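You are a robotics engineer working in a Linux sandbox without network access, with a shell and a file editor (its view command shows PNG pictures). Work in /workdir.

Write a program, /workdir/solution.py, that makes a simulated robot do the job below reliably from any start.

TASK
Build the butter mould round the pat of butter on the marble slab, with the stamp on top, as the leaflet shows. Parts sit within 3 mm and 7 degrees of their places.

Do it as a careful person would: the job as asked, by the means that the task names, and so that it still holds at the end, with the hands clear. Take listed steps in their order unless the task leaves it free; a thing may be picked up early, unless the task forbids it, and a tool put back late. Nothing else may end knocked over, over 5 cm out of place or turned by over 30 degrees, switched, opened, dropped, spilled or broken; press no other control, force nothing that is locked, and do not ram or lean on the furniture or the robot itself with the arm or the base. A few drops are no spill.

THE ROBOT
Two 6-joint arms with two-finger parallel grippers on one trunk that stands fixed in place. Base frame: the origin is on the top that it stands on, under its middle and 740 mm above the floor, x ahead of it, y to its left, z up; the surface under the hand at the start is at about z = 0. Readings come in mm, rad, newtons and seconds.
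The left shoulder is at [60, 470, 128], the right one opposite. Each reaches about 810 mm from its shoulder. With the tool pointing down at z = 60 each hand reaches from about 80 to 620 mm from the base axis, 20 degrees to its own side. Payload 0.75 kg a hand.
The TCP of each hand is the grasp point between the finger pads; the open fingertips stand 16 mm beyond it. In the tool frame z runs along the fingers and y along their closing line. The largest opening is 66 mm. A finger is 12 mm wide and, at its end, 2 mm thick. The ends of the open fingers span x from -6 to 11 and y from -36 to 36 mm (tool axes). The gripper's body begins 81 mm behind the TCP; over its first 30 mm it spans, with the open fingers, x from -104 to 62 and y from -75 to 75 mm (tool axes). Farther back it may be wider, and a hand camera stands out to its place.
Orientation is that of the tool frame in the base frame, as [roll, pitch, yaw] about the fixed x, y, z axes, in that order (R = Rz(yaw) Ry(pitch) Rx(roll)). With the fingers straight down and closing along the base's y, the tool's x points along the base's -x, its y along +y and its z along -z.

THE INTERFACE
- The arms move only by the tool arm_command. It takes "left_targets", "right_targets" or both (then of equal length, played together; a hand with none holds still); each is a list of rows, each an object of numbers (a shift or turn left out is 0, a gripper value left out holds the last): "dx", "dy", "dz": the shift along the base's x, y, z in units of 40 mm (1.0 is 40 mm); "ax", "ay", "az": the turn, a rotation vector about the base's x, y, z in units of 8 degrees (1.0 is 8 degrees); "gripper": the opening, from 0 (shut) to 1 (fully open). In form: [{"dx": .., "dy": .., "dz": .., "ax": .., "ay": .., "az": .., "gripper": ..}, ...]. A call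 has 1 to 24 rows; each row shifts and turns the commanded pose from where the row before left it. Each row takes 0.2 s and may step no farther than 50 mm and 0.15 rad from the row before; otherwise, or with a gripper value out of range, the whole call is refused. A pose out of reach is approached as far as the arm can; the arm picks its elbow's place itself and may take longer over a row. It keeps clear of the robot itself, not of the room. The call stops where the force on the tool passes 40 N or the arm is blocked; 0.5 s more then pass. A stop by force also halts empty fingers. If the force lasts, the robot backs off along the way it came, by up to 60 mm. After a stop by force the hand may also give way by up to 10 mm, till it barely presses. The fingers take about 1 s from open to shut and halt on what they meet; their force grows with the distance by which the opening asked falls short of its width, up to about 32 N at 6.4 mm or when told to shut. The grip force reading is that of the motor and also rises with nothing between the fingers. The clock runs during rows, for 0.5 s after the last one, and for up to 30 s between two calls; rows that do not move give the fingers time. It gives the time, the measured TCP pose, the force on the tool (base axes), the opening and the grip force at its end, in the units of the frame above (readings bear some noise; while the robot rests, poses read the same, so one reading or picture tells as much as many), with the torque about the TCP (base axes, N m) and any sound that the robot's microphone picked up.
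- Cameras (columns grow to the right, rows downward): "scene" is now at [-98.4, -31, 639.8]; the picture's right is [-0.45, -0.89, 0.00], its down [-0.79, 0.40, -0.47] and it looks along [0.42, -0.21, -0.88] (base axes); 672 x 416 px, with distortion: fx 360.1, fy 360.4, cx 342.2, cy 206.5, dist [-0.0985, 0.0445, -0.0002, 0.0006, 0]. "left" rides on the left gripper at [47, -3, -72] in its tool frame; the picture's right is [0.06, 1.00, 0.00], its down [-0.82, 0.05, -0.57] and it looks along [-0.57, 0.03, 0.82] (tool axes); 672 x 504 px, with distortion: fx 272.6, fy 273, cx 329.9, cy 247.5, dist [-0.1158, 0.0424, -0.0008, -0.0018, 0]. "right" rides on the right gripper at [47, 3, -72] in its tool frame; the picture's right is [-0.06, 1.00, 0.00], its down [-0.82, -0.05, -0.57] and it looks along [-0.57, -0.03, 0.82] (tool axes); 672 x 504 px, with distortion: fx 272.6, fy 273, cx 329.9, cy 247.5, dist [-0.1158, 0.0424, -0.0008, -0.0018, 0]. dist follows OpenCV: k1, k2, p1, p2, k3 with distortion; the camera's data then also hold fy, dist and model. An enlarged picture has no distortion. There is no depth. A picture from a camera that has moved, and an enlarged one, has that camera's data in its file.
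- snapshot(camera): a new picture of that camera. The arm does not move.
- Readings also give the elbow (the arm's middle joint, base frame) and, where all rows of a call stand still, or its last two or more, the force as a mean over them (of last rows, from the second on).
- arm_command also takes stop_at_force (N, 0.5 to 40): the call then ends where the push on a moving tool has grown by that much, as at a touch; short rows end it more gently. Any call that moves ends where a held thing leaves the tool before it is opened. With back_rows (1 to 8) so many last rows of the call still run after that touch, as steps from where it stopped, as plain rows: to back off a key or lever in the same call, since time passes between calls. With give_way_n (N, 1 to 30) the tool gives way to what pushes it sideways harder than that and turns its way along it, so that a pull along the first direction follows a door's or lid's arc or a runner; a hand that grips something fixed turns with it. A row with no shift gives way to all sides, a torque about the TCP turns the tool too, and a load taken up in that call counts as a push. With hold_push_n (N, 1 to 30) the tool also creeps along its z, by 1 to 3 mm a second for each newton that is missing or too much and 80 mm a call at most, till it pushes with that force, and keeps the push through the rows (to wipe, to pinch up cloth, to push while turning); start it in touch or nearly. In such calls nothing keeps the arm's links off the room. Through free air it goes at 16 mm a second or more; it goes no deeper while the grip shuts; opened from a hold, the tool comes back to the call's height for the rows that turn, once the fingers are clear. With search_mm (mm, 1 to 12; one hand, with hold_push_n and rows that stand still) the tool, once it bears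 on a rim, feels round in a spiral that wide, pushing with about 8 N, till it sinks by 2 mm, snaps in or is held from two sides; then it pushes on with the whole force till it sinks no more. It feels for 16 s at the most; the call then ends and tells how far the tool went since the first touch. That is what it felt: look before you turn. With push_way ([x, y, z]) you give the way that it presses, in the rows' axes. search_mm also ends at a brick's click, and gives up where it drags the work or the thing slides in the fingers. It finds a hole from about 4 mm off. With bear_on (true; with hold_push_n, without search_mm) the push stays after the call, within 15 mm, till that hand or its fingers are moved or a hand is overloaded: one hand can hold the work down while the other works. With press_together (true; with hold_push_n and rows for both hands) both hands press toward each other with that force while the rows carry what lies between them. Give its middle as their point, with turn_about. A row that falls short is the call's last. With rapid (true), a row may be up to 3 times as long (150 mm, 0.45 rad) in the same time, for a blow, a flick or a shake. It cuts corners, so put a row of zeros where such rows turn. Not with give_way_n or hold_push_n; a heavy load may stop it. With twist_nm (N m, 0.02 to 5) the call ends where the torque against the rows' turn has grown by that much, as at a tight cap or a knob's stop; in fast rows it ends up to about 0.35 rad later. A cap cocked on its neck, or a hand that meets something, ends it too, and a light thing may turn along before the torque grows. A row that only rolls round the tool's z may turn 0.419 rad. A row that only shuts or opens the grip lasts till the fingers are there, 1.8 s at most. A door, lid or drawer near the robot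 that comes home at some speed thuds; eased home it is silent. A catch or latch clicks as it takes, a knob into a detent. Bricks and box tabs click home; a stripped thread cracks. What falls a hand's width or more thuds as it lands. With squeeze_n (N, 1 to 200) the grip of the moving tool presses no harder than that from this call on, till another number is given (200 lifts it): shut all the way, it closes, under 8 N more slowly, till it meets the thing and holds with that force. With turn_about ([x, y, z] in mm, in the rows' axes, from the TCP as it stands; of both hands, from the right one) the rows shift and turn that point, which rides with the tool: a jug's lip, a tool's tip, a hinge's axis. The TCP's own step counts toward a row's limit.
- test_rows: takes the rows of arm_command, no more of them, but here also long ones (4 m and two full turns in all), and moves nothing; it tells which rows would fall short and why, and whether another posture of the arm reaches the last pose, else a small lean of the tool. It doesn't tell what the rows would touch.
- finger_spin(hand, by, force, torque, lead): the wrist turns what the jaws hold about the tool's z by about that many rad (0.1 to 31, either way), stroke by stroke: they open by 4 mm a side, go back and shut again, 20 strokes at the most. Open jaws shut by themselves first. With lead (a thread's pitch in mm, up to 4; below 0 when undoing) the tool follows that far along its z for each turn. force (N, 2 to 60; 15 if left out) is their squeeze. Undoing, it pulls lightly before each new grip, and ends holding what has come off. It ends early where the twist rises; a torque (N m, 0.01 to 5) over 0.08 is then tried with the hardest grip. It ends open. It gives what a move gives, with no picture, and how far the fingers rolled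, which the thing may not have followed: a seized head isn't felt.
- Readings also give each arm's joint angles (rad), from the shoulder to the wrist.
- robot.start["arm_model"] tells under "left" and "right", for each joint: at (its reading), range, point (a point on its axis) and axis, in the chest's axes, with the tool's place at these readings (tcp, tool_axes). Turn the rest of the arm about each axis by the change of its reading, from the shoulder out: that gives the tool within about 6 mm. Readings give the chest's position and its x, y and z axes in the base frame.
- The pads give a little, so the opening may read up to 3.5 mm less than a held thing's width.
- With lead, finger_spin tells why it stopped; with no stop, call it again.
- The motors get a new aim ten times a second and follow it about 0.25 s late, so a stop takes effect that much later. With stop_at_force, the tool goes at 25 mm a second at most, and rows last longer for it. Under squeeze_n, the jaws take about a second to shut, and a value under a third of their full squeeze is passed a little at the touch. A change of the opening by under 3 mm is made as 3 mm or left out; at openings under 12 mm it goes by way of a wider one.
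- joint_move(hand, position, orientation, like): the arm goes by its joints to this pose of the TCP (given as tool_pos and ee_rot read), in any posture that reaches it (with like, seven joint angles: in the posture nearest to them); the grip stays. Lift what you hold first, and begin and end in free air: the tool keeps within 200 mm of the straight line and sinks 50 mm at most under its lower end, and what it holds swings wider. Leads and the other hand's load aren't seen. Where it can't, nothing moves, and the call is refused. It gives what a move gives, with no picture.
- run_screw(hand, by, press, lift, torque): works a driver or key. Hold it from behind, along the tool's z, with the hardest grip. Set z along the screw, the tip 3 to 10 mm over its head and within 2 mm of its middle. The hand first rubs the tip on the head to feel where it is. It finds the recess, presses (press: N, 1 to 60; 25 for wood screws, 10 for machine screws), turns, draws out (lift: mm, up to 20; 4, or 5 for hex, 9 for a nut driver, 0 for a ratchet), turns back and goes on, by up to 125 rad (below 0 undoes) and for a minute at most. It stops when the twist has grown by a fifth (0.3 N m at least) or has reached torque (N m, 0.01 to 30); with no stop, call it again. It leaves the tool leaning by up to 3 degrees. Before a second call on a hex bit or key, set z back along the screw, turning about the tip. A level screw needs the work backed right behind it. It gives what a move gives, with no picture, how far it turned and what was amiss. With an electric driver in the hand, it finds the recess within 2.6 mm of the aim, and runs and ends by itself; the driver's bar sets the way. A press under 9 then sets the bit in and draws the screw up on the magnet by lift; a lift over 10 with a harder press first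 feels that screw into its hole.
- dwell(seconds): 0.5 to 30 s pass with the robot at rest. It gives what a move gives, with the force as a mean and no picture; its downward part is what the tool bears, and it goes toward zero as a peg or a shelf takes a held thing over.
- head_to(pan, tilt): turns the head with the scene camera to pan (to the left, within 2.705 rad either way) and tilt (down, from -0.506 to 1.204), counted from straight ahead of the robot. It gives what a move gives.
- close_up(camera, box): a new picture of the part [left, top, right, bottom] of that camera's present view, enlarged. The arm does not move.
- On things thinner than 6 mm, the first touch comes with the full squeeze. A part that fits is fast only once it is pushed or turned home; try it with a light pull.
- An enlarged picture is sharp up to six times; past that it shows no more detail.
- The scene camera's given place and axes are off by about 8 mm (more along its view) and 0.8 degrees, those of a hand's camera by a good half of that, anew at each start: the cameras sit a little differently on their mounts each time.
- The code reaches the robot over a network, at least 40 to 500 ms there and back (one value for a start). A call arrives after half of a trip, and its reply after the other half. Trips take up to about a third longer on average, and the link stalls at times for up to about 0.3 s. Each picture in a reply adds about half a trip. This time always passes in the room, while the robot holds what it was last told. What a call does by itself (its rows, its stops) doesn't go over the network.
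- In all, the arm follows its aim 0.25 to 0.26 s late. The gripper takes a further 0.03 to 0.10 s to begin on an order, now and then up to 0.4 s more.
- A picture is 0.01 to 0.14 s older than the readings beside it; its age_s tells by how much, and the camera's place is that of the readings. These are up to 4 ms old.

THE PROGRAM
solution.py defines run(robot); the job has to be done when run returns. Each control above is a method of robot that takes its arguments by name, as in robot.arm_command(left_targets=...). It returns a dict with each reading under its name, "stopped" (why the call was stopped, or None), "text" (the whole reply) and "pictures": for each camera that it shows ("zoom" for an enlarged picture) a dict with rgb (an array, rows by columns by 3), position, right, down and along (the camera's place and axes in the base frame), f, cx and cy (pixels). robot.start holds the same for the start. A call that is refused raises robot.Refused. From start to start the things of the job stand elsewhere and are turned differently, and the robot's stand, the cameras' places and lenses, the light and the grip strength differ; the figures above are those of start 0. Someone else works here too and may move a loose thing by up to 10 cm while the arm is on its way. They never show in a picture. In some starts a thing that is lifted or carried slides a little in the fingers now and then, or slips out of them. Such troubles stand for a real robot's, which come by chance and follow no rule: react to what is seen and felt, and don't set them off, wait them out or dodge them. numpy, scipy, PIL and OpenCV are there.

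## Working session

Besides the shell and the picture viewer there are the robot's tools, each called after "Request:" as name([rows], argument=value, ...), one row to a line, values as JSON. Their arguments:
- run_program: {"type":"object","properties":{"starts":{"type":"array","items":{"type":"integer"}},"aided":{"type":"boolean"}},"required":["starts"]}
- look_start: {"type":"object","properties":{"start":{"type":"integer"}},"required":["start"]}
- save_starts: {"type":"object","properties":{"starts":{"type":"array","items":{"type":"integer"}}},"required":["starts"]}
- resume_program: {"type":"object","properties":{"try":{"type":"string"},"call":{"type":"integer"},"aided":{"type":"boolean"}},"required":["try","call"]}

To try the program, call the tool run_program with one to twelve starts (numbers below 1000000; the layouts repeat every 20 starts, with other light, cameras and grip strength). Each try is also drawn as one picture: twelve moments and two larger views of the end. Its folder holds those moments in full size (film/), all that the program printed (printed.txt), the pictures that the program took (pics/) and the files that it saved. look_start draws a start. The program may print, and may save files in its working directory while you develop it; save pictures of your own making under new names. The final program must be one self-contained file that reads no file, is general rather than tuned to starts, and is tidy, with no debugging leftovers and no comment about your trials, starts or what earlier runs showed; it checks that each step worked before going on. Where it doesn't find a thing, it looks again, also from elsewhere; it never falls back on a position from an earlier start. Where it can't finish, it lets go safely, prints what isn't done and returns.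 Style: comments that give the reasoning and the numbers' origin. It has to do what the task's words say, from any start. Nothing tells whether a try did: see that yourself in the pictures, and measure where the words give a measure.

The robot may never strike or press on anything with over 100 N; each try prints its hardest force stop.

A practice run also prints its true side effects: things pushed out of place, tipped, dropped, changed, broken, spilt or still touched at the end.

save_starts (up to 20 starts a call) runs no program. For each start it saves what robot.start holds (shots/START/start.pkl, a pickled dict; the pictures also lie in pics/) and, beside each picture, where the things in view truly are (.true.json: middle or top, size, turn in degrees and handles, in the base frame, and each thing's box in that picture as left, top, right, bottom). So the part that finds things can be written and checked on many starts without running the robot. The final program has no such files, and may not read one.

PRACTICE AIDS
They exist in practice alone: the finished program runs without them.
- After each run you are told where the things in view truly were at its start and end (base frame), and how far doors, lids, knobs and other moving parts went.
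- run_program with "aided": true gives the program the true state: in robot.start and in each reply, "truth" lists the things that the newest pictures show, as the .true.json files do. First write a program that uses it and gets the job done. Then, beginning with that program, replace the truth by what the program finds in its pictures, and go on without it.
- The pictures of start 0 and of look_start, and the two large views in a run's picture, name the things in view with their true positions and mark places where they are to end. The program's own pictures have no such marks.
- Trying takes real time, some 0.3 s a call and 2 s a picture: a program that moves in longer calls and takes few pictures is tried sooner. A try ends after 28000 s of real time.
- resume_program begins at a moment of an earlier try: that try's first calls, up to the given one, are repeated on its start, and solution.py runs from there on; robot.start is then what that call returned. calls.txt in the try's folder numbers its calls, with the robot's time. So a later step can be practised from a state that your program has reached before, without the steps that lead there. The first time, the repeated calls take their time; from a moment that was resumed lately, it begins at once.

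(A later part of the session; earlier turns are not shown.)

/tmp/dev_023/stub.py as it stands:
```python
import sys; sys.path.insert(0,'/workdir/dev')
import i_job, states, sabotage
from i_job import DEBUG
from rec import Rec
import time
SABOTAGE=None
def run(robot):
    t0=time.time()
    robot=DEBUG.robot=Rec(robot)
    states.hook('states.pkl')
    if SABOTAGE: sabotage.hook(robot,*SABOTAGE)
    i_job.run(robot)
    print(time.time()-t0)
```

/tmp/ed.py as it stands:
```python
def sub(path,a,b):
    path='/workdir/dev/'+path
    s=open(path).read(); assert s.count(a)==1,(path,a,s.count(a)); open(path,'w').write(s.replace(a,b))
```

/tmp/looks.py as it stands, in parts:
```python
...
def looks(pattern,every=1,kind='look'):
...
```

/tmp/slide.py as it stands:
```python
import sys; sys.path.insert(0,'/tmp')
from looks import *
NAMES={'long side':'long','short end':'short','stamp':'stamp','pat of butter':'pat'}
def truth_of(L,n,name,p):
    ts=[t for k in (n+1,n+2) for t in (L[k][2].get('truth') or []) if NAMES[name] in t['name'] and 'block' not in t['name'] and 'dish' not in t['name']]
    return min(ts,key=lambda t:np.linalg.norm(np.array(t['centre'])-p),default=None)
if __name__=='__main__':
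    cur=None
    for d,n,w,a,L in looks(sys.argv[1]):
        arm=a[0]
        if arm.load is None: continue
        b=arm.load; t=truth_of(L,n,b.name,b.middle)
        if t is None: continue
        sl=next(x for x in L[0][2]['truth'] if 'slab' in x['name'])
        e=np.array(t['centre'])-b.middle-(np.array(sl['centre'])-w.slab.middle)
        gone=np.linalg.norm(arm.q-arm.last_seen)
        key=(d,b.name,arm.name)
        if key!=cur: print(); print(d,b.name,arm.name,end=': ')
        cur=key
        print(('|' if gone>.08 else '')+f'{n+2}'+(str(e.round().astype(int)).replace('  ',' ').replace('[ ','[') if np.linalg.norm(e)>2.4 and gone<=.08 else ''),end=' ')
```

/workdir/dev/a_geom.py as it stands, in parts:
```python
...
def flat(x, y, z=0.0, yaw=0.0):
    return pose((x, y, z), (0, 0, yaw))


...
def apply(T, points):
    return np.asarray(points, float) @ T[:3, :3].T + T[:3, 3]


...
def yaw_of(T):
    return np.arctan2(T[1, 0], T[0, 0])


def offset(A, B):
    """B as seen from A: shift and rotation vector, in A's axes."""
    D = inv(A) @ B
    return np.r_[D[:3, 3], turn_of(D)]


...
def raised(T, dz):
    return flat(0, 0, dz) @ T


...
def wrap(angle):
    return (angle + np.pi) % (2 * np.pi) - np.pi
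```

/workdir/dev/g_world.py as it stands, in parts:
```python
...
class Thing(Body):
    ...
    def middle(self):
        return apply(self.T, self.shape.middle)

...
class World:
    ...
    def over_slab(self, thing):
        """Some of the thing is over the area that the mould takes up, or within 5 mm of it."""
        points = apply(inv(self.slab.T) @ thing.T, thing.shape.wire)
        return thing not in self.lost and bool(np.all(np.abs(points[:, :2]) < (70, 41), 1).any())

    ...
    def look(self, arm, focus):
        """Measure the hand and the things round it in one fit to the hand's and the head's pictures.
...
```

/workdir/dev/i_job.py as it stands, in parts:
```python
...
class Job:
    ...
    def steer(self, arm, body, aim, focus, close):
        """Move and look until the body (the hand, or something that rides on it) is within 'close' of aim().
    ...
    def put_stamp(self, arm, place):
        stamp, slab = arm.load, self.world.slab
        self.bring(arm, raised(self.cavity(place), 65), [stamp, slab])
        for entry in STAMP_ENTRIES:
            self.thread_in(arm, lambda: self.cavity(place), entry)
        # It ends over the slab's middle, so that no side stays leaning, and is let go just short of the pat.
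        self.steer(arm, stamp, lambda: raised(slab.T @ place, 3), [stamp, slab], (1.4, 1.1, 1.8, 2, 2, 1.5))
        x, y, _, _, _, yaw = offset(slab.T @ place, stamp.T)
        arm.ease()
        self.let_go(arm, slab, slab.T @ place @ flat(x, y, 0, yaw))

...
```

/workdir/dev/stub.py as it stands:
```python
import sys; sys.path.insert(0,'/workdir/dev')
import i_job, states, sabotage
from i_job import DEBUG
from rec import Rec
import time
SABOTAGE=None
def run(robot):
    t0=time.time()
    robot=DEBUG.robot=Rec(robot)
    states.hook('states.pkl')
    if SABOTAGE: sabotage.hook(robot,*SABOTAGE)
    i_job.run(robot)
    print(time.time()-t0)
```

```bash
cd /workdir && ls runs/022_start22/pics | grep png | tail -22 | tr '\n' ' '; python3 - <<'E'
import cv2,glob,numpy as np
fs=sorted(glob.glob('/workdir/runs/022_start22/pics/*_right.png'))[-8:]
print(fs)
a=[cv2.resize(cv2.imread(f)[30:400,130:550],None,fx=1,fy=1) for f in fs]
cv2.imwrite('/tmp/v.jpg',np.vstack([np.hstack(a[:4]),np.hstack(a[4:])]))
E
```

```text
351_right.png 352_zoom.png 354_right.png 355_zoom.png 357_right.png 358_zoom.png 360_right.png 361_zoom.png 363_right.png 364_zoom.png 367_right.png 368_zoom.png 371_right.png 372_zoom.png 374_right.png 375_zoom.png 379_right.png 380_zoom.png 385_scene.png 386_zoom.png 387_zoom.png 388_zoom.png ['/workdir/runs/022_start22/pics/354_right.png', '/workdir/runs/022_start22/pics/357_right.png', '/workdir/runs/022_start22/pics/360_right.png', '/workdir/runs/022_start22/pics/363_right.png', '/workdir/runs/022_start22/pics/367_right.png', '/workdir/runs/022_start22/pics/371_right.png', '/workdir/runs/022_start22/pics/374_right.png', '/workdir/runs/022_start22/pics/379_right.png']
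```

View /tmp/v.jpg

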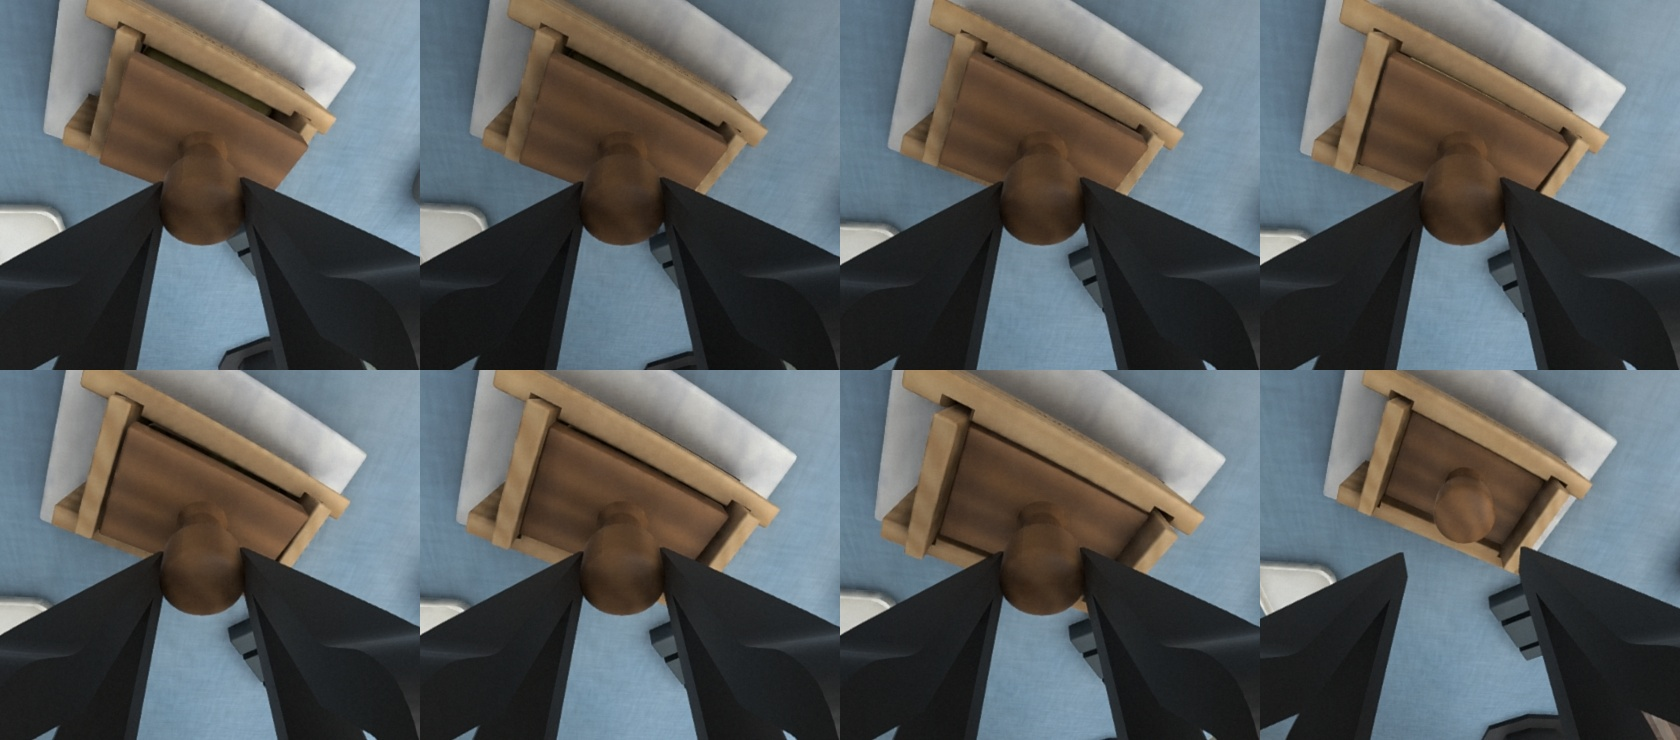

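```bash
cd /workdir && cat > /tmp/tst.py <<'E'
import sys; sys.path.insert(0,'/tmp')
from slide import *
rows={}
for d,n,w,a,L in looks(sys.argv[1]):
    arm,focus=a
    if w.stamp in focus and w.over_slab(w.stamp) and w.stamp.T[2,3]<80: rows.setdefault(d,[]).append((n,w,a,L))
for d,rs in rows.items():
    print(d)
    for n,w,a,L in rs[-4:]:
        try: w.look(*a)
        except Setback as e: print('   ',e)
        S=inv(w.slab.T)
        tr=[t for k in (n+1,n+2) for t in L[k][2].get('truth') or []]
        sl=next(t for t in tr if 'slab' in t['name']); TS=inv(flat(*sl['centre'][:2],0,sl['yaw']*DEG)); 
        if abs(wrap(sl['yaw']*DEG-yaw_of(w.slab.T)))>1.5: TS=FLIP@TS
        st=next((t for t in tr if 'stamp' in t['name']),None)
        print('  ',n+2,'held' if a[0].load else 'free','stamp',apply(S,w.stamp.middle).round(1),'true',st and apply(TS,st['centre']).round(1),'sides',np.array(sorted(apply(S@b.T,(0,0,55))[1] for b in w.sides)).round(1)-[-30.5,30.5],'ends',np.array(sorted(apply(S@b.T,(0,0,45))[0] for b in w.ends)).round(1)-[-45,45])
E
python3 /tmp/tst.py '02[013]_*'
```

```text
020_start15
   427 held stamp [ 1.3  1.5 98.4] true [ 3.   1.9 96. ] sides [-0.3  1.2] ends [1.3 1.3]
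   430 held stamp [ 0.6 -1.  90.2] true [ 1. -1. 90.] sides [-0.2 -0.1] ends [1.4 0.7]
   435 free stamp [ 0.2 -0.5 87.5] true [-0. -1. 88.] sides [-0.1  0.1] ends [1.1 0.7]
   439 free stamp [ 0.6 -0.5 87.5] true [-0. -1. 88.] sides [-0.2  0.1] ends [1.1 0.7]
020_start3
   518 held stamp [ -0.8   2.4 102.6] true [  0.3   3.  104. ] sides [-0.5  0.4] ends [-0.4  0.2]
   521 held stamp [-0.2 -0.6 96.2] true [ 1.  -0.1 98. ] sides [-0.5  0.1] ends [0.2 0.8]
   525 held stamp [ 0.1 -1.2 89.2] true [ 1.9 -1.2 91. ] sides [-0.6  0.1] ends [0.3 0.4]
   530 free stamp [ 0.3 -0.4 87.5] true [ 1.  -0.1 88. ] sides [-0.6  0.1] ends [0.3 0.4]
020_start9
   504 free stamp [ 0.5 -0.6 87.5] true [-0.6 -1.3 88. ] sides [-0.3  0.2] ends [0.8 1.2]
   514 free stamp [ 0.4 -0.4 87.7] true [-0.6 -1.3 88. ] sides [-0.3  0.2] ends [0.7 1.2]
   524 free stamp [ 0.5 -0.6 87.5] true [-0.6 -1.3 88. ] sides [-0.3  0.2] ends [0.9 1.2]
   534 free stamp [ 0.6 -0.6 87.7] true [-0.6 -1.3 88. ] sides [-0.3  0.2] ends [0.6 1.2]
021_start15
   337 held stamp [  1.1   3.8 104.5] true [  1.2   5.  106. ] sides [ 0.1 -0.3] ends [1.  1.3]
   340 held stamp [ 1.   3.4 94.6] true [ 1.2  5.  96. ] sides [-0.1  2. ] ends [0.9 1.2]
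   343 held stamp [-0.2  0.6 89.3] true [ 0.1  2.  91. ] sides [0.  0.7] ends [0.9 0.8]
   348 free stamp [ 0.5  0.4 87.2] true [ 0.  1. 88.] sides [ 0.1 -0.2] ends [1.  0.8]
021_start3
   314 held stamp [ -0.2   3.2 103.8] true [ -0.7   3.1 105. ] sides [-0.3  0.9] ends [ 0.2 -0.2]
   317 held stamp [ 0.4  2.6 97.6] true [ 0.2  2.  99. ] sides [-0.2  0.9] ends [ 0.4 -0.1]
   320 held stamp [-0.6  0.3 90.9] true [-1.   0.1 92. ] sides [-0.2  0.1] ends [0.4 0. ]
   325 free stamp [-0.5  0.9 87.6] true [-1.   0.1 88. ] sides [-0.2  0.1] ends [0.3 0. ]
021_start6
   345 held stamp [  0.9  -4.2 105.1] true [  1.5  -3.3 107. ] sides [-0.5 -0.2] ends [0.8 0.7]
   348 held stamp [ 1.2 -4.  97.8] true [ 1.5 -3.3 99. ] sides [-1.4 -0.3] ends [0.9 0.6]
   351 held stamp [-0.3 -0.5 91.9] true [ 0.  0. 93.] sides [-0.2 -0.2] ends [0.2 0.6]
   356 free stamp [-0.2  0.3 87.4] true [ 0.  0. 88.] sides [-0.3 -0.2] ends [0.8 0.5]
021_start9
   319 held stamp [  0.7  -3.6 103.4] true [  0.1  -3.2 105. ] sides [-0.2  0.4] ends [0.8 0.1]
   323 held stamp [ 0.4 -3.2 95.6] true [ 0.1 -3.2 97. ] sides [-0.8  0.3] ends [0.5 0.1]
   326 held stamp [ 0.4 -0.2 92.4] true [-0.9 -0.3 94. ] sides [0.2 0.2] ends [-0.2  0.1]
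   331 free stamp [ 0.5  0.5 87.9] true [-1.3  0.6 88. ] sides [0.  0.2] ends [0.3 0.1]
023_start42
   348 held stamp [ -1.   -3.3 104.6] true [ -1.   -3.5 106. ] sides [-0.1  0.1] ends [-0.6 -0.8]
   351 held stamp [-0.4 -3.6 94.4] true [-0.1 -3.2 96. ] sides [-1.   0.1] ends [-0.6 -0.7]
   354 held stamp [ 0.6  0.2 90.3] true [ 0.7  1.2 92. ] sides [-0.1  0.7] ends [-0.6 -0.5]
   359 free stamp [ 0.1  0.7 87.2] true [-0.3  1.  88. ] sides [0.  0.2] ends [ 0.1 -0.5]
023_start43
   357 held stamp [  0.7   3.1 103.5] true [  0.3   3.  105. ] sides [-0.5 -0.3] ends [ 0.3 -0.2]
   360 held stamp [-0.1  3.  97.6] true [-0.7  3.1 99. ] sides [-0.4  0.5] ends [ 0.2 -0.2]
   363 held stamp [-0.7  0.5 90.3] true [-1.   0.1 91. ] sides [-0.5 -0.2] ends [-0.1 -0.4]
   368 free stamp [-1.4  0.5 87.4] true [-2.   0.2 88. ] sides [-0.4 -0.2] ends [-0.1 -0.2]
023_start44
   345 held stamp [ -0.2   4.  102.7] true [ -0.3   4.5 104. ] sides [0.  1.1] ends [ 0.1 -0.4]
   348 held stamp [-0.3  3.8 95.5] true [-0.3  4.5 97. ] sides [0.  2.5] ends [ 0.1 -0.5]
   351 held stamp [ 0.3 -0.2 91.5] true [-0.  0. 93.] sides [0.  0.2] ends [ 0.1 -0.3]
   356 free stamp [ 0.1  0.  87.3] true [-0.5  0.9 88. ] sides [0.1 0.1] ends [ 0.3 -0.1]
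023_start45
   468 held stamp [ -0.4  -4.1 104.2] true [ -0.2  -3.  106. ] sides [0.1 0.1] ends [-0.2  0.1]
   472 held stamp [ 0.1 -3.5 96.2] true [-0.2 -3.  98. ] sides [-0.8  0.2] ends [-0.1  0.1]
   475 held stamp [-0.1 -0.2 90.7] true [ 0.1  1.  93. ] sides [0.  0.2] ends [-0.1  0.1]
   480 free stamp [ 0.1  0.2 87.6] true [ 0.1  1.  88. ] sides [-0.1  0.2] ends [-0.1  0. ]
023_start46
   316 held stamp [ -1.1  -4.4 102.9] true [ -0.6  -4.  104. ] sides [-0.8 -0.3] ends [ 0.  -0.1]
   319 held stamp [ 0.8 -2.5 96.2] true [ 0.7 -2.1 98. ] sides [-0.2 -0.2] ends [0.1 0.3]
   322 held stamp [ 0.2 -0.1 91.1] true [ 0.  0. 92.] sides [-0.3 -0.3] ends [ 0.1 -0.4]
   327 free stamp [ 0.7  0.4 87.6] true [ 1.  -0.2 88. ] sides [-0.3 -0.2] ends [0. 0.]
```

```bash
cd /workdir && python3 - <<'E'
import sys; sys.path.insert(0,'/tmp')
from ed import sub
J='i_job.py'
sub(J,'''        # It ends over the slab's middle, so that no side stays leaning, and is let go just short of the pat.
        self.steer(arm, stamp, lambda: raised(slab.T @ place, 3), [stamp, slab], (1.4, 1.1, 1.8, 2, 2, 1.5))
''','''        # It is let go just short of the pat, over the slab's middle.  A side that leans outward by more than its
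        # groove's play is pushed by the stamp; that tells more finely than the hidden plate how far off it is.
        aside = 0
        for _ in range(3):
            self.steer(arm, stamp, lambda: slab.T @ place @ flat(0, aside, 3), [stamp, slab], (1.2, 1.0, 1.8, 2, 2, 1.5))
            tops = np.array([apply(inv(slab.T @ place) @ b.T, (0, 0, 55))[1] for b in self.world.sides])
            lean = np.sum(tops - np.clip(tops, -30.8, 30.8))
            DEBUG.say("lean", lean, aside)
            if abs(lean) < 0.5:
                break
            aside = np.clip(offset(slab.T @ place, stamp.T)[1] - lean - np.sign(lean), -2, 2)
''')
E
cat dev/sabotage.py; cp dev/stub.py solution.py
```

```text
"""Development only: let go of the load in mid-move, as a slip would."""
import numpy as np, i_job
from i_job import *
def hook(robot,kinds=None,count=1):
    rng=np.random.default_rng(int(np.asarray(robot.start['pictures']['scene']['rgb']).astype(int).sum()))
    picks=list(rng.choice(kinds or [1,2,3,4,5,6],count,replace=False))
    st=dict(pick=0,move=0,at=None,todo=[int(p) for p in picks])
    DEBUG.say('SABOTAGE planned for picks',st['todo'])
    old_send,old_take=Arm.send,Job.take_hold
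    def take_hold(job,plan):
        old_take(job,plan); st['pick']+=1; st['move']=0
        st['at']=int(rng.choice([1,2,2,2,3])) if st['pick'] in st['todo'] else None
    def send(arm,rows,**o):
        if arm.load is not None and st['at'] and any('dx' in r for r in rows):
            st['move']+=1
            if st['move']==st['at']:
                st['at']=None; r=min(24,max(1,int(len(rows)*rng.uniform(.25,.9))))
                DEBUG.say('SABOTAGE',arm.load.name,'move',st['move'],'row',r,'of',len(rows))
                T=arm.command
                for row in rows[r:][::-1]:
                    v=np.array([row.get(k,0) for k in('dx','dy','dz','ax','ay','az')])*np.repeat((40,8*DEG),3)
                    P=pose(turn=-v[3:])@T; P[:3,3]=T[:3,3]-v[:3]; T=P
                arm.command=T; key=arm.name+'_targets'
                arm.take(arm.robot.arm_command(**{key:rows[:r]}))
                arm.robot.arm_command(**{key:[{'gripper':min(1,(arm.hold.width+4)/66)},{},{}]})
                arm.take(arm.robot.arm_command(**{key:[{'gripper':0}]+arm.rows_to(arm.read)}))
                arm.wanted=arm.hand.T; arm.lag[:,0],arm.lag_doubt[:,0,0]=0,0.02**2
                raise Setback('SABOTAGE: dropped')
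        old_send(arm,rows,**o)
    Arm.send,Job.take_hold=send,take_hold
```

Request:
run_program(starts=[22,41,47,48], aided=true)

```text
start 22: the program ran to its end; ended at 419 s after 314 calls; force stops 0; side effects: none; picture: runs/024_start22/film.png
truly, at the start (base frame, mm): grooved marble slab middle [287.0, -38.0, 12.0], turned 163.0 degrees; long mould side middle [381.0, -289.0, 39.0], turned -80.0 degrees; short mould end middle [167.0, 147.0, 41.0], turned -51.0 degrees; long mould side middle [436.0, -279.0, 39.0], turned -80.0 degrees; short mould end middle [201.0, 105.0, 41.0], turned -51.0 degrees; pat of butter middle [446.0, 146.0, 22.0], turned -82.0 degrees; butter stamp middle [76.0, -152.0, 28.0], turned 32.0 degrees; butter dish middle [446.0, 146.0, 6.0], turned -86.0 degrees; long slotted block middle [408.0, -284.0, 10.0], turned -80.0 degrees; small slotted block middle [184.0, 126.0, 10.0], turned -51.0 degrees; leaflet middle [618.0, -146.0, 133.0], turned -92.0 degrees
truly, at the end (base frame, mm): grooved marble slab middle [287.0, -38.0, 12.0], turned 163.0 degrees; long mould side middle [296.0, -10.0, 45.0], turned 163.0 degrees; short mould end middle [244.0, -26.0, 57.0], turned 162.0 degrees; long mould side middle [278.0, -68.0, 45.0], turned -17.0 degrees; short mould end middle [330.0, -52.0, 57.0], turned -17.0 degrees; pat of butter middle [286.0, -39.0, 42.0], turned -18.0 degrees; butter stamp middle [287.0, -39.0, 88.0], turned -17.0 degrees; long slotted block middle [406.0, -285.0, 10.0], turned -80.0 degrees; small slotted block middle [183.0, 128.0, 10.0], turned -51.0 degrees; butter dish middle [446.0, 146.0, 6.0], turned -86.0 degrees; leaflet middle [618.0, -146.0, 133.0], turned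 -92.0 degrees
The mould is built.
528.330347776413

start 41: the program ran to its end; ended at 458 s after 378 calls; force stops 0; side effects: none; picture: runs/024_start41/film.png
truly, at the start (base frame, mm): grooved marble slab middle [231.0, -95.0, 12.0], turned -91.0 degrees; long mould side middle [185.0, -309.0, 39.0], turned -88.0 degrees; short mould end middle [161.0, 120.0, 41.0], turned -100.0 degrees; long mould side middle [241.0, -307.0, 39.0], turned -88.0 degrees; short mould end middle [152.0, 67.0, 41.0], turned -100.0 degrees; pat of butter middle [304.0, 139.0, 22.0], turned -72.0 degrees; butter stamp middle [351.0, -147.0, 28.0], turned -80.0 degrees; butter dish middle [304.0, 139.0, 6.0], turned -76.0 degrees; leaflet middle [530.0, -184.0, 133.0], turned -96.0 degrees; long slotted block middle [213.0, -308.0, 10.0], turned -88.0 degrees; small slotted block middle [157.0, 94.0, 10.0], turned -100.0 degrees
truly, at the end (base frame, mm): grooved marble slab middle [231.0, -95.0, 12.0], turned -91.0 degrees; long mould side middle [201.0, -95.0, 45.0], turned -91.0 degrees; short mould end middle [232.0, -50.0, 57.0], turned 90.0 degrees; long mould side middle [262.0, -96.0, 45.0], turned 89.0 degrees; short mould end middle [231.0, -141.0, 57.0], turned -91.0 degrees; pat of butter middle [232.0, -95.0, 42.0], turned -90.0 degrees; butter stamp middle [230.0, -96.0, 88.0], turned -91.0 degrees; long slotted block middle [211.0, -308.0, 10.0], turned -88.0 degrees; leaflet middle [530.0, -184.0, 133.0], turned -96.0 degrees; butter dish middle [304.0, 139.0, 6.0], turned -76.0 degrees; small slotted block middle [157.0, 95.0, 10.0], turned -100.0 degrees
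Looking again: the stamp has come down on something
The mould is built.
607.8952102661133

start 47: the program ran to its end; ended at 436 s after 337 calls; force stops 0; side effects: none; picture: runs/024_start47/film.png
truly, at the start (base frame, mm): grooved marble slab middle [351.0, -48.0, 12.0], turned -129.0 degrees; long mould side middle [407.0, -248.0, 39.0], turned -114.0 degrees; short mould end middle [174.0, 141.0, 41.0], turned -114.0 degrees; long mould side middle [458.0, -271.0, 39.0], turned -114.0 degrees; short mould end middle [152.0, 91.0, 41.0], turned -114.0 degrees; pat of butter middle [432.0, 172.0, 22.0], turned -102.0 degrees; butter stamp middle [133.0, -172.0, 28.0], turned 35.0 degrees; butter dish middle [432.0, 172.0, 6.0], turned -106.0 degrees; small slotted block middle [163.0, 116.0, 10.0], turned -114.0 degrees; long slotted block middle [432.0, -259.0, 10.0], turned -114.0 degrees; leaflet middle [630.0, -130.0, 133.0], turned -91.0 degrees
truly, at the end (base frame, mm): grooved marble slab middle [351.0, -48.0, 12.0], turned -129.0 degrees; long mould side middle [328.0, -28.0, 45.0], turned -129.0 degrees; short mould end middle [380.0, -13.0, 57.0], turned -130.0 degrees; long mould side middle [375.0, -67.0, 45.0], turned 50.0 degrees; short mould end middle [323.0, -83.0, 57.0], turned -129.0 degrees; pat of butter middle [350.0, -48.0, 42.0], turned -130.0 degrees; butter stamp middle [351.0, -48.0, 88.0], turned 50.0 degrees; long slotted block middle [430.0, -259.0, 10.0], turned -114.0 degrees; butter dish middle [432.0, 172.0, 6.0], turned -106.0 degrees; small slotted block middle [162.0, 114.0, 10.0], turned -114.0 degrees
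The mould is built.
534.4204640388489

start 48: the program ran to its end; ended at 519 s after 372 calls; force stops 0; side effects: none; picture: runs/024_start48/film.png
truly, at the start (base frame, mm): grooved marble slab middle [394.0, -74.0, 12.0], turned 92.0 degrees; long mould side middle [316.0, -277.0, 39.0], turned -126.0 degrees; short mould end middle [281.0, 123.0, 41.0], turned -106.0 degrees; long mould side middle [361.0, -311.0, 39.0], turned -126.0 degrees; short mould end middle [266.0, 71.0, 41.0], turned -106.0 degrees; pat of butter middle [418.0, 133.0, 22.0], turned -93.0 degrees; butter stamp middle [149.0, -176.0, 28.0], turned 47.0 degrees; small slotted block middle [274.0, 97.0, 10.0], turned -106.0 degrees; butter dish middle [418.0, 133.0, 6.0], turned -97.0 degrees; long slotted block middle [338.0, -294.0, 10.0], turned -126.0 degrees; leaflet middle [592.0, -12.0, 133.0], turned -92.0 degrees
truly, at the end (base frame, mm): grooved marble slab middle [394.0, -74.0, 12.0], turned 92.0 degrees; long mould side middle [424.0, -74.0, 45.0], turned 91.0 degrees; short mould end middle [394.0, -119.0, 57.0], turned -89.0 degrees; long mould side middle [363.0, -75.0, 45.0], turned -89.0 degrees; short mould end middle [392.0, -29.0, 57.0], turned -89.0 degrees; butter stamp middle [393.0, -74.0, 88.0], turned -88.0 degrees; long slotted block middle [338.0, -294.0, 10.0], turned -126.0 degrees; butter dish middle [418.0, 133.0, 6.0], turned -97.0 degrees; small slotted block middle [274.0, 99.0, 10.0], turned -106.0 degrees
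Looking again: the short end has come down on something
The mould is built.
631.6239094734192
```

```bash
cd /workdir; python3 /tmp/score.py 024; grep -E "SLID|lean" runs/024*/log.txt; grep -B22 -A2 "SETBACK" runs/024_start41/log.txt | cut -c1-200; echo; grep -B26 -A2 "SETBACK" runs/024_start48/log.txt | cut -c1-200; grep -h inspect runs/024*/log.txt
```

```text
024_start22 315 butter:1.4/1 stamp:1.0/0 side+:0.8/0 side-:1.2/0 end+:1.2/1 end-:0.8/0 again 0 absent 0 setb 0
024_start41 379 butter:1.0/1 stamp:1.4/0 side+:0.7/0 side-:0.7/0 end+:1.3/0 end-:0.2/1 again 0 absent 0 setb 1
024_start47 338 butter:1.0/1 stamp:0.0/1 side+:0.4/1 side-:1.1/0 end+:0.3/0 end-:0.7/1 again 0 absent 0 setb 0
024_start48 373 butter:1.0/0 stamp:1.0/0 side+:0.5/1 side-:1.2/1 end+:0.4/1 end-:1.6/1 again 0 absent 0 setb 1
runs/024_start22/log.txt:[298] lean -0.9801600672340278 0
runs/024_start22/log.txt:[302] lean 0.0 0.8087099875890722
runs/024_start41/log.txt:[250] SLID [-0.57  0.07 -4.52]
runs/024_start41/log.txt:[316] SLID [ 2.66 -1.27 -4.93]
runs/024_start41/log.txt:[366] lean -0.07188530118784087 0
runs/024_start47/log.txt:[325] lean 0.0 0
runs/024_start48/log.txt:[360] lean 0.07101669926849041 0
[310]     move [ 0.39 -1.    0.9  -0.1   0.13  0.05] 0.5
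[312]   look right surprise [ 0.15  0.19 -0.01 -0.05 -0.03 -0.09] slab:53/53,83/83 block:28/34,3/3 block:0/0,8/16 side:11/11,16/16 side:35/38,48/49 end:5/5,7/7 end:12/12,13/14 butter:0/0,0/1 stamp:17/
[312]       TRUTH butter stamp [230.0, -95.0, 107.0] yaw -92.0 tilt 4
[312] steer [ 1.15  0.82  1.14  0.15  0.77 -0.06]
[312] stage (0, -2, 2.5, -6, 0)
[313]     move [-0.59 -1.28  0.55 -0.1  -0.16 -0.11] -0.5
[314]     move [ 0.29 -0.43  1.76 -0.16 -0.3   0.18] -1.8
[316] SLID [ 2.66 -1.27 -4.93]
[316]   look right surprise [-0.33  0.07  0.14 -0.01  0.07  0.01] slab:54/54,85/86 block:29/35,0/0 block:0/0,8/15 side:17/17,24/25 side:38/39,49/51 end:7/7,6/7 end:12/12,22/23 butter:0/0,0/1 stamp:21/
[316] steer [-0.78 -2.99 -3.91 -1.43  0.25  1.18]
[317]     move [-1.25  1.21 -1.26  0.    0.16  0.11] -3.3
[318]     move [-1.18  1.4  -0.43  0.37  0.03 -0.24] -3.3
[319]     move [-0.41 -0.27  1.92 -0.24  0.03 -0.27] -2.5
[321]   look right surprise [ 0.08  0.16 -0.14  0.08 -0.05 -0.01] slab:55/55,87/89 block:24/31,0/0 block:0/0,8/15 side:11/11,25/27 side:24/38,35/51 end:7/7,7/7 end:11/11,21/22 stamp:20/22,4/8 
[321] steer [-0.66 -0.42  1.92 -0.33  0.09 -0.29]
[321] stage (0, 0, 2.5, -6, 0)
[322]     move [ 0.92 -1.57  1.92 -0.29 -0.3  -0.09] 2.1
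[323]     move [ 0.82 -0.55  1.93  0.01 -0.41  0.3 ] 1.4
[325]   look right surprise [ 0.2  -0.11 -0.08 -0.08 -0.09  0.02] slab:57/57,86/87 block:24/31,0/0 block:0/0,5/13 side:18/18,27/27 side:17/17,38/53 end:6/6,6/6 end:12/12,25/26 stamp:21/22,5/7 
[325] steer [ 0.25 -0.28  2.14  0.03 -0.38  0.27]
[325] stage (0, 0, 9, -4, 0)
[326]     move [ 1.62 -3.07  4.4  -0.31 -0.92 -0.49] 12.9
[326] SETBACK the stamp has come down on something
[328] route 0 0 0.12 6.2 [24, 40]
[331]   look right surprise [ 0.67 -0.04  0.8  -0.   -0.2  -0.01] slab:48/56,8/8 block:20/30,0/0 side:21/21,16/16 side:25/25,0/0 end:15/17,2/2 end:11/11,0/0 butter:11/13,5/5 stamp:2/46,6/43 

[161]     move [-1.23 -0.12 -1.32 -0.38 -0.19  0.15] 2.0
[163]   look left surprise [-0.37  0.47 -0.29  0.02 -0.02  0.09] slab:0/0,30/30 block:31/32,20/21 side:0/0,3/3 end:33/33,6/6 end:31/31,0/0 
[163] steer [-1.52  0.45 -1.74 -0.36 -0.29  0.33]
[165] gripped 7.0 25.2
[168]   look left surprise [ 0.51 -0.38 -0.66  0.06  0.05 -0.  ] slab:19/19,25/25 block:17/18,26/33 side:0/1,11/11 end:27/27,15/16 end:22/22,0/0 
[168]       TRUTH short mould end [267.0, 71.0, 82.0] yaw -106.0 tilt 0
[168] in hand [-1.91 -0.2  -1.66 -0.47 -0.57  0.19]
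[168] PLAN short end left 2.1 True 8 [388.11 -21.9   24.16] held
[168] route 0 40 0.12 1.8 [29, 33]
[171]   look left surprise [ 0.45  0.03  0.64  0.3   0.01 -0.25] slab:51/51,89/90 block:0/0,9/9 side:11/11,29/29 side:31/31,28/28 end:21/26,0/0 end:0/0,4/4 butter:11/18,16/16 
[171]       TRUTH short mould end [389.0, -15.0, 136.0] yaw -88.0 tilt 0
[171] stage (0, -2.2, -5, -10, 0)
[172]     move [-0.39  1.87  0.66  0.36  0.28 -0.2 ] 0.9
[173]     move [ 0.47  0.55  0.26 -0.07 -0.15 -0.1 ] -2.0
[175]   look left surprise [ 0.52  0.15 -0.28  0.01 -0.21  0.08] slab:55/55,66/68 block:0/0,6/6 side:8/8,25/25 side:35/35,9/9 end:18/20,0/0 butter:13/20,8/8 
[175]       TRUTH short mould end [281.0, 123.0, 41.0] yaw -106.0 tilt 0
[175]       TRUTH short mould end [386.0, -30.0, 118.0] yaw -88.0 tilt 8
[175] steer [ 0.57  0.32  0.41 -0.15 -0.5   0.02]
[175] stage (0, -2.2, 4.5, -10, 0)
[176]     move [ 0.07 -0.94  4.   -0.03  0.22 -0.16] 2.5
[177]     move [-0.09 -1.55  4.02 -0.19  0.31 -0.08] 3.9
[178]     move [ 0.06 -3.22  2.18 -0.77  0.27  0.01] 5.7
[179]     move [-0.03 -2.31  2.18 -0.43  0.1   0.03] 4.4
[181]   look left surprise [-0.15  0.01  0.21 -0.07 -0.02  0.05] slab:58/58,64/66 block:0/0,6/6 side:8/10,26/26 side:37/37,9/9 end:18/20,0/0 butter:12/22,10/10 
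[181] steer [-0.11 -2.15  2.26  0.06  0.25 -0.03]
[182]     move [ 0.02 -2.32  1.95 -0.22  0.21  0.16] 7.2
[182] SETBACK the short end has come down on something
[184] route 0 0 0.12 8.1 [34, 40]
[188]   look left surprise [-4.    3.81  1.14 -0.1  -0.19  0.77] block:34/35,0/0 end:23/31,7/46 end:20/20,0/0 
[331] inspect [ 0.35 -0.19  4.47  0.82  5.13  2.64]
[188] inspect [ 0.4   1.85  1.45 -0.58 -8.02 -0.17]
```

```bash
cd /workdir && python3 /tmp/slide.py '024*' | cut -c1-330 | grep -E "\[" ; python3 - <<'E'
import cv2,glob,numpy as np
fs=[sorted(glob.glob(f'runs/024_start48/dbg_{n}_*'))[0] for n in (168,171,175,181)]
a=[cv2.imread(f)[20:440,130:550] for f in fs]
b=[cv2.imread(f)[0:416,790:1210] for f in fs]
cv2.imwrite('/tmp/v.jpg',np.vstack([np.hstack(a),np.hstack(b)]))
fs=[sorted(glob.glob(f'runs/024_start41/dbg_{n}_*'))[0] for n in (312,316,321,325)]
a=[cv2.imread(f)[20:440,130:550] for f in fs]
b=[cv2.imread(f)[0:416,790:1210] for f in fs]
cv2.imwrite('/tmp/v2.jpg',np.vstack([np.hstack(a),np.hstack(b)]))
E
```

```text
024_start22 stamp right: |260 |263 |267 270[1 -1 2] 273 276 |280 |283 286 291 |294 |298 302 
024_start41 short end left: |231 |235 |239 244 |247 250[-1 -1 -4] 254 |257 |261 264 267 270 
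024_start41 stamp right: |292 |295 |299 302 306 |309 |312 316[2 -2 -5] 321 325 |339 |342 345 348 |351 |354 357 360 363 |366 
024_start47 stamp right: |291 |294 |298 303 306 |309 |312 315 318[-1 0 2] 321 |325 
024_start48 short end left: |168 |171 |175 181[-2 0 0] |198 |203 207 210 213 |216 219 222 |243 |246 |250 253 256 
```

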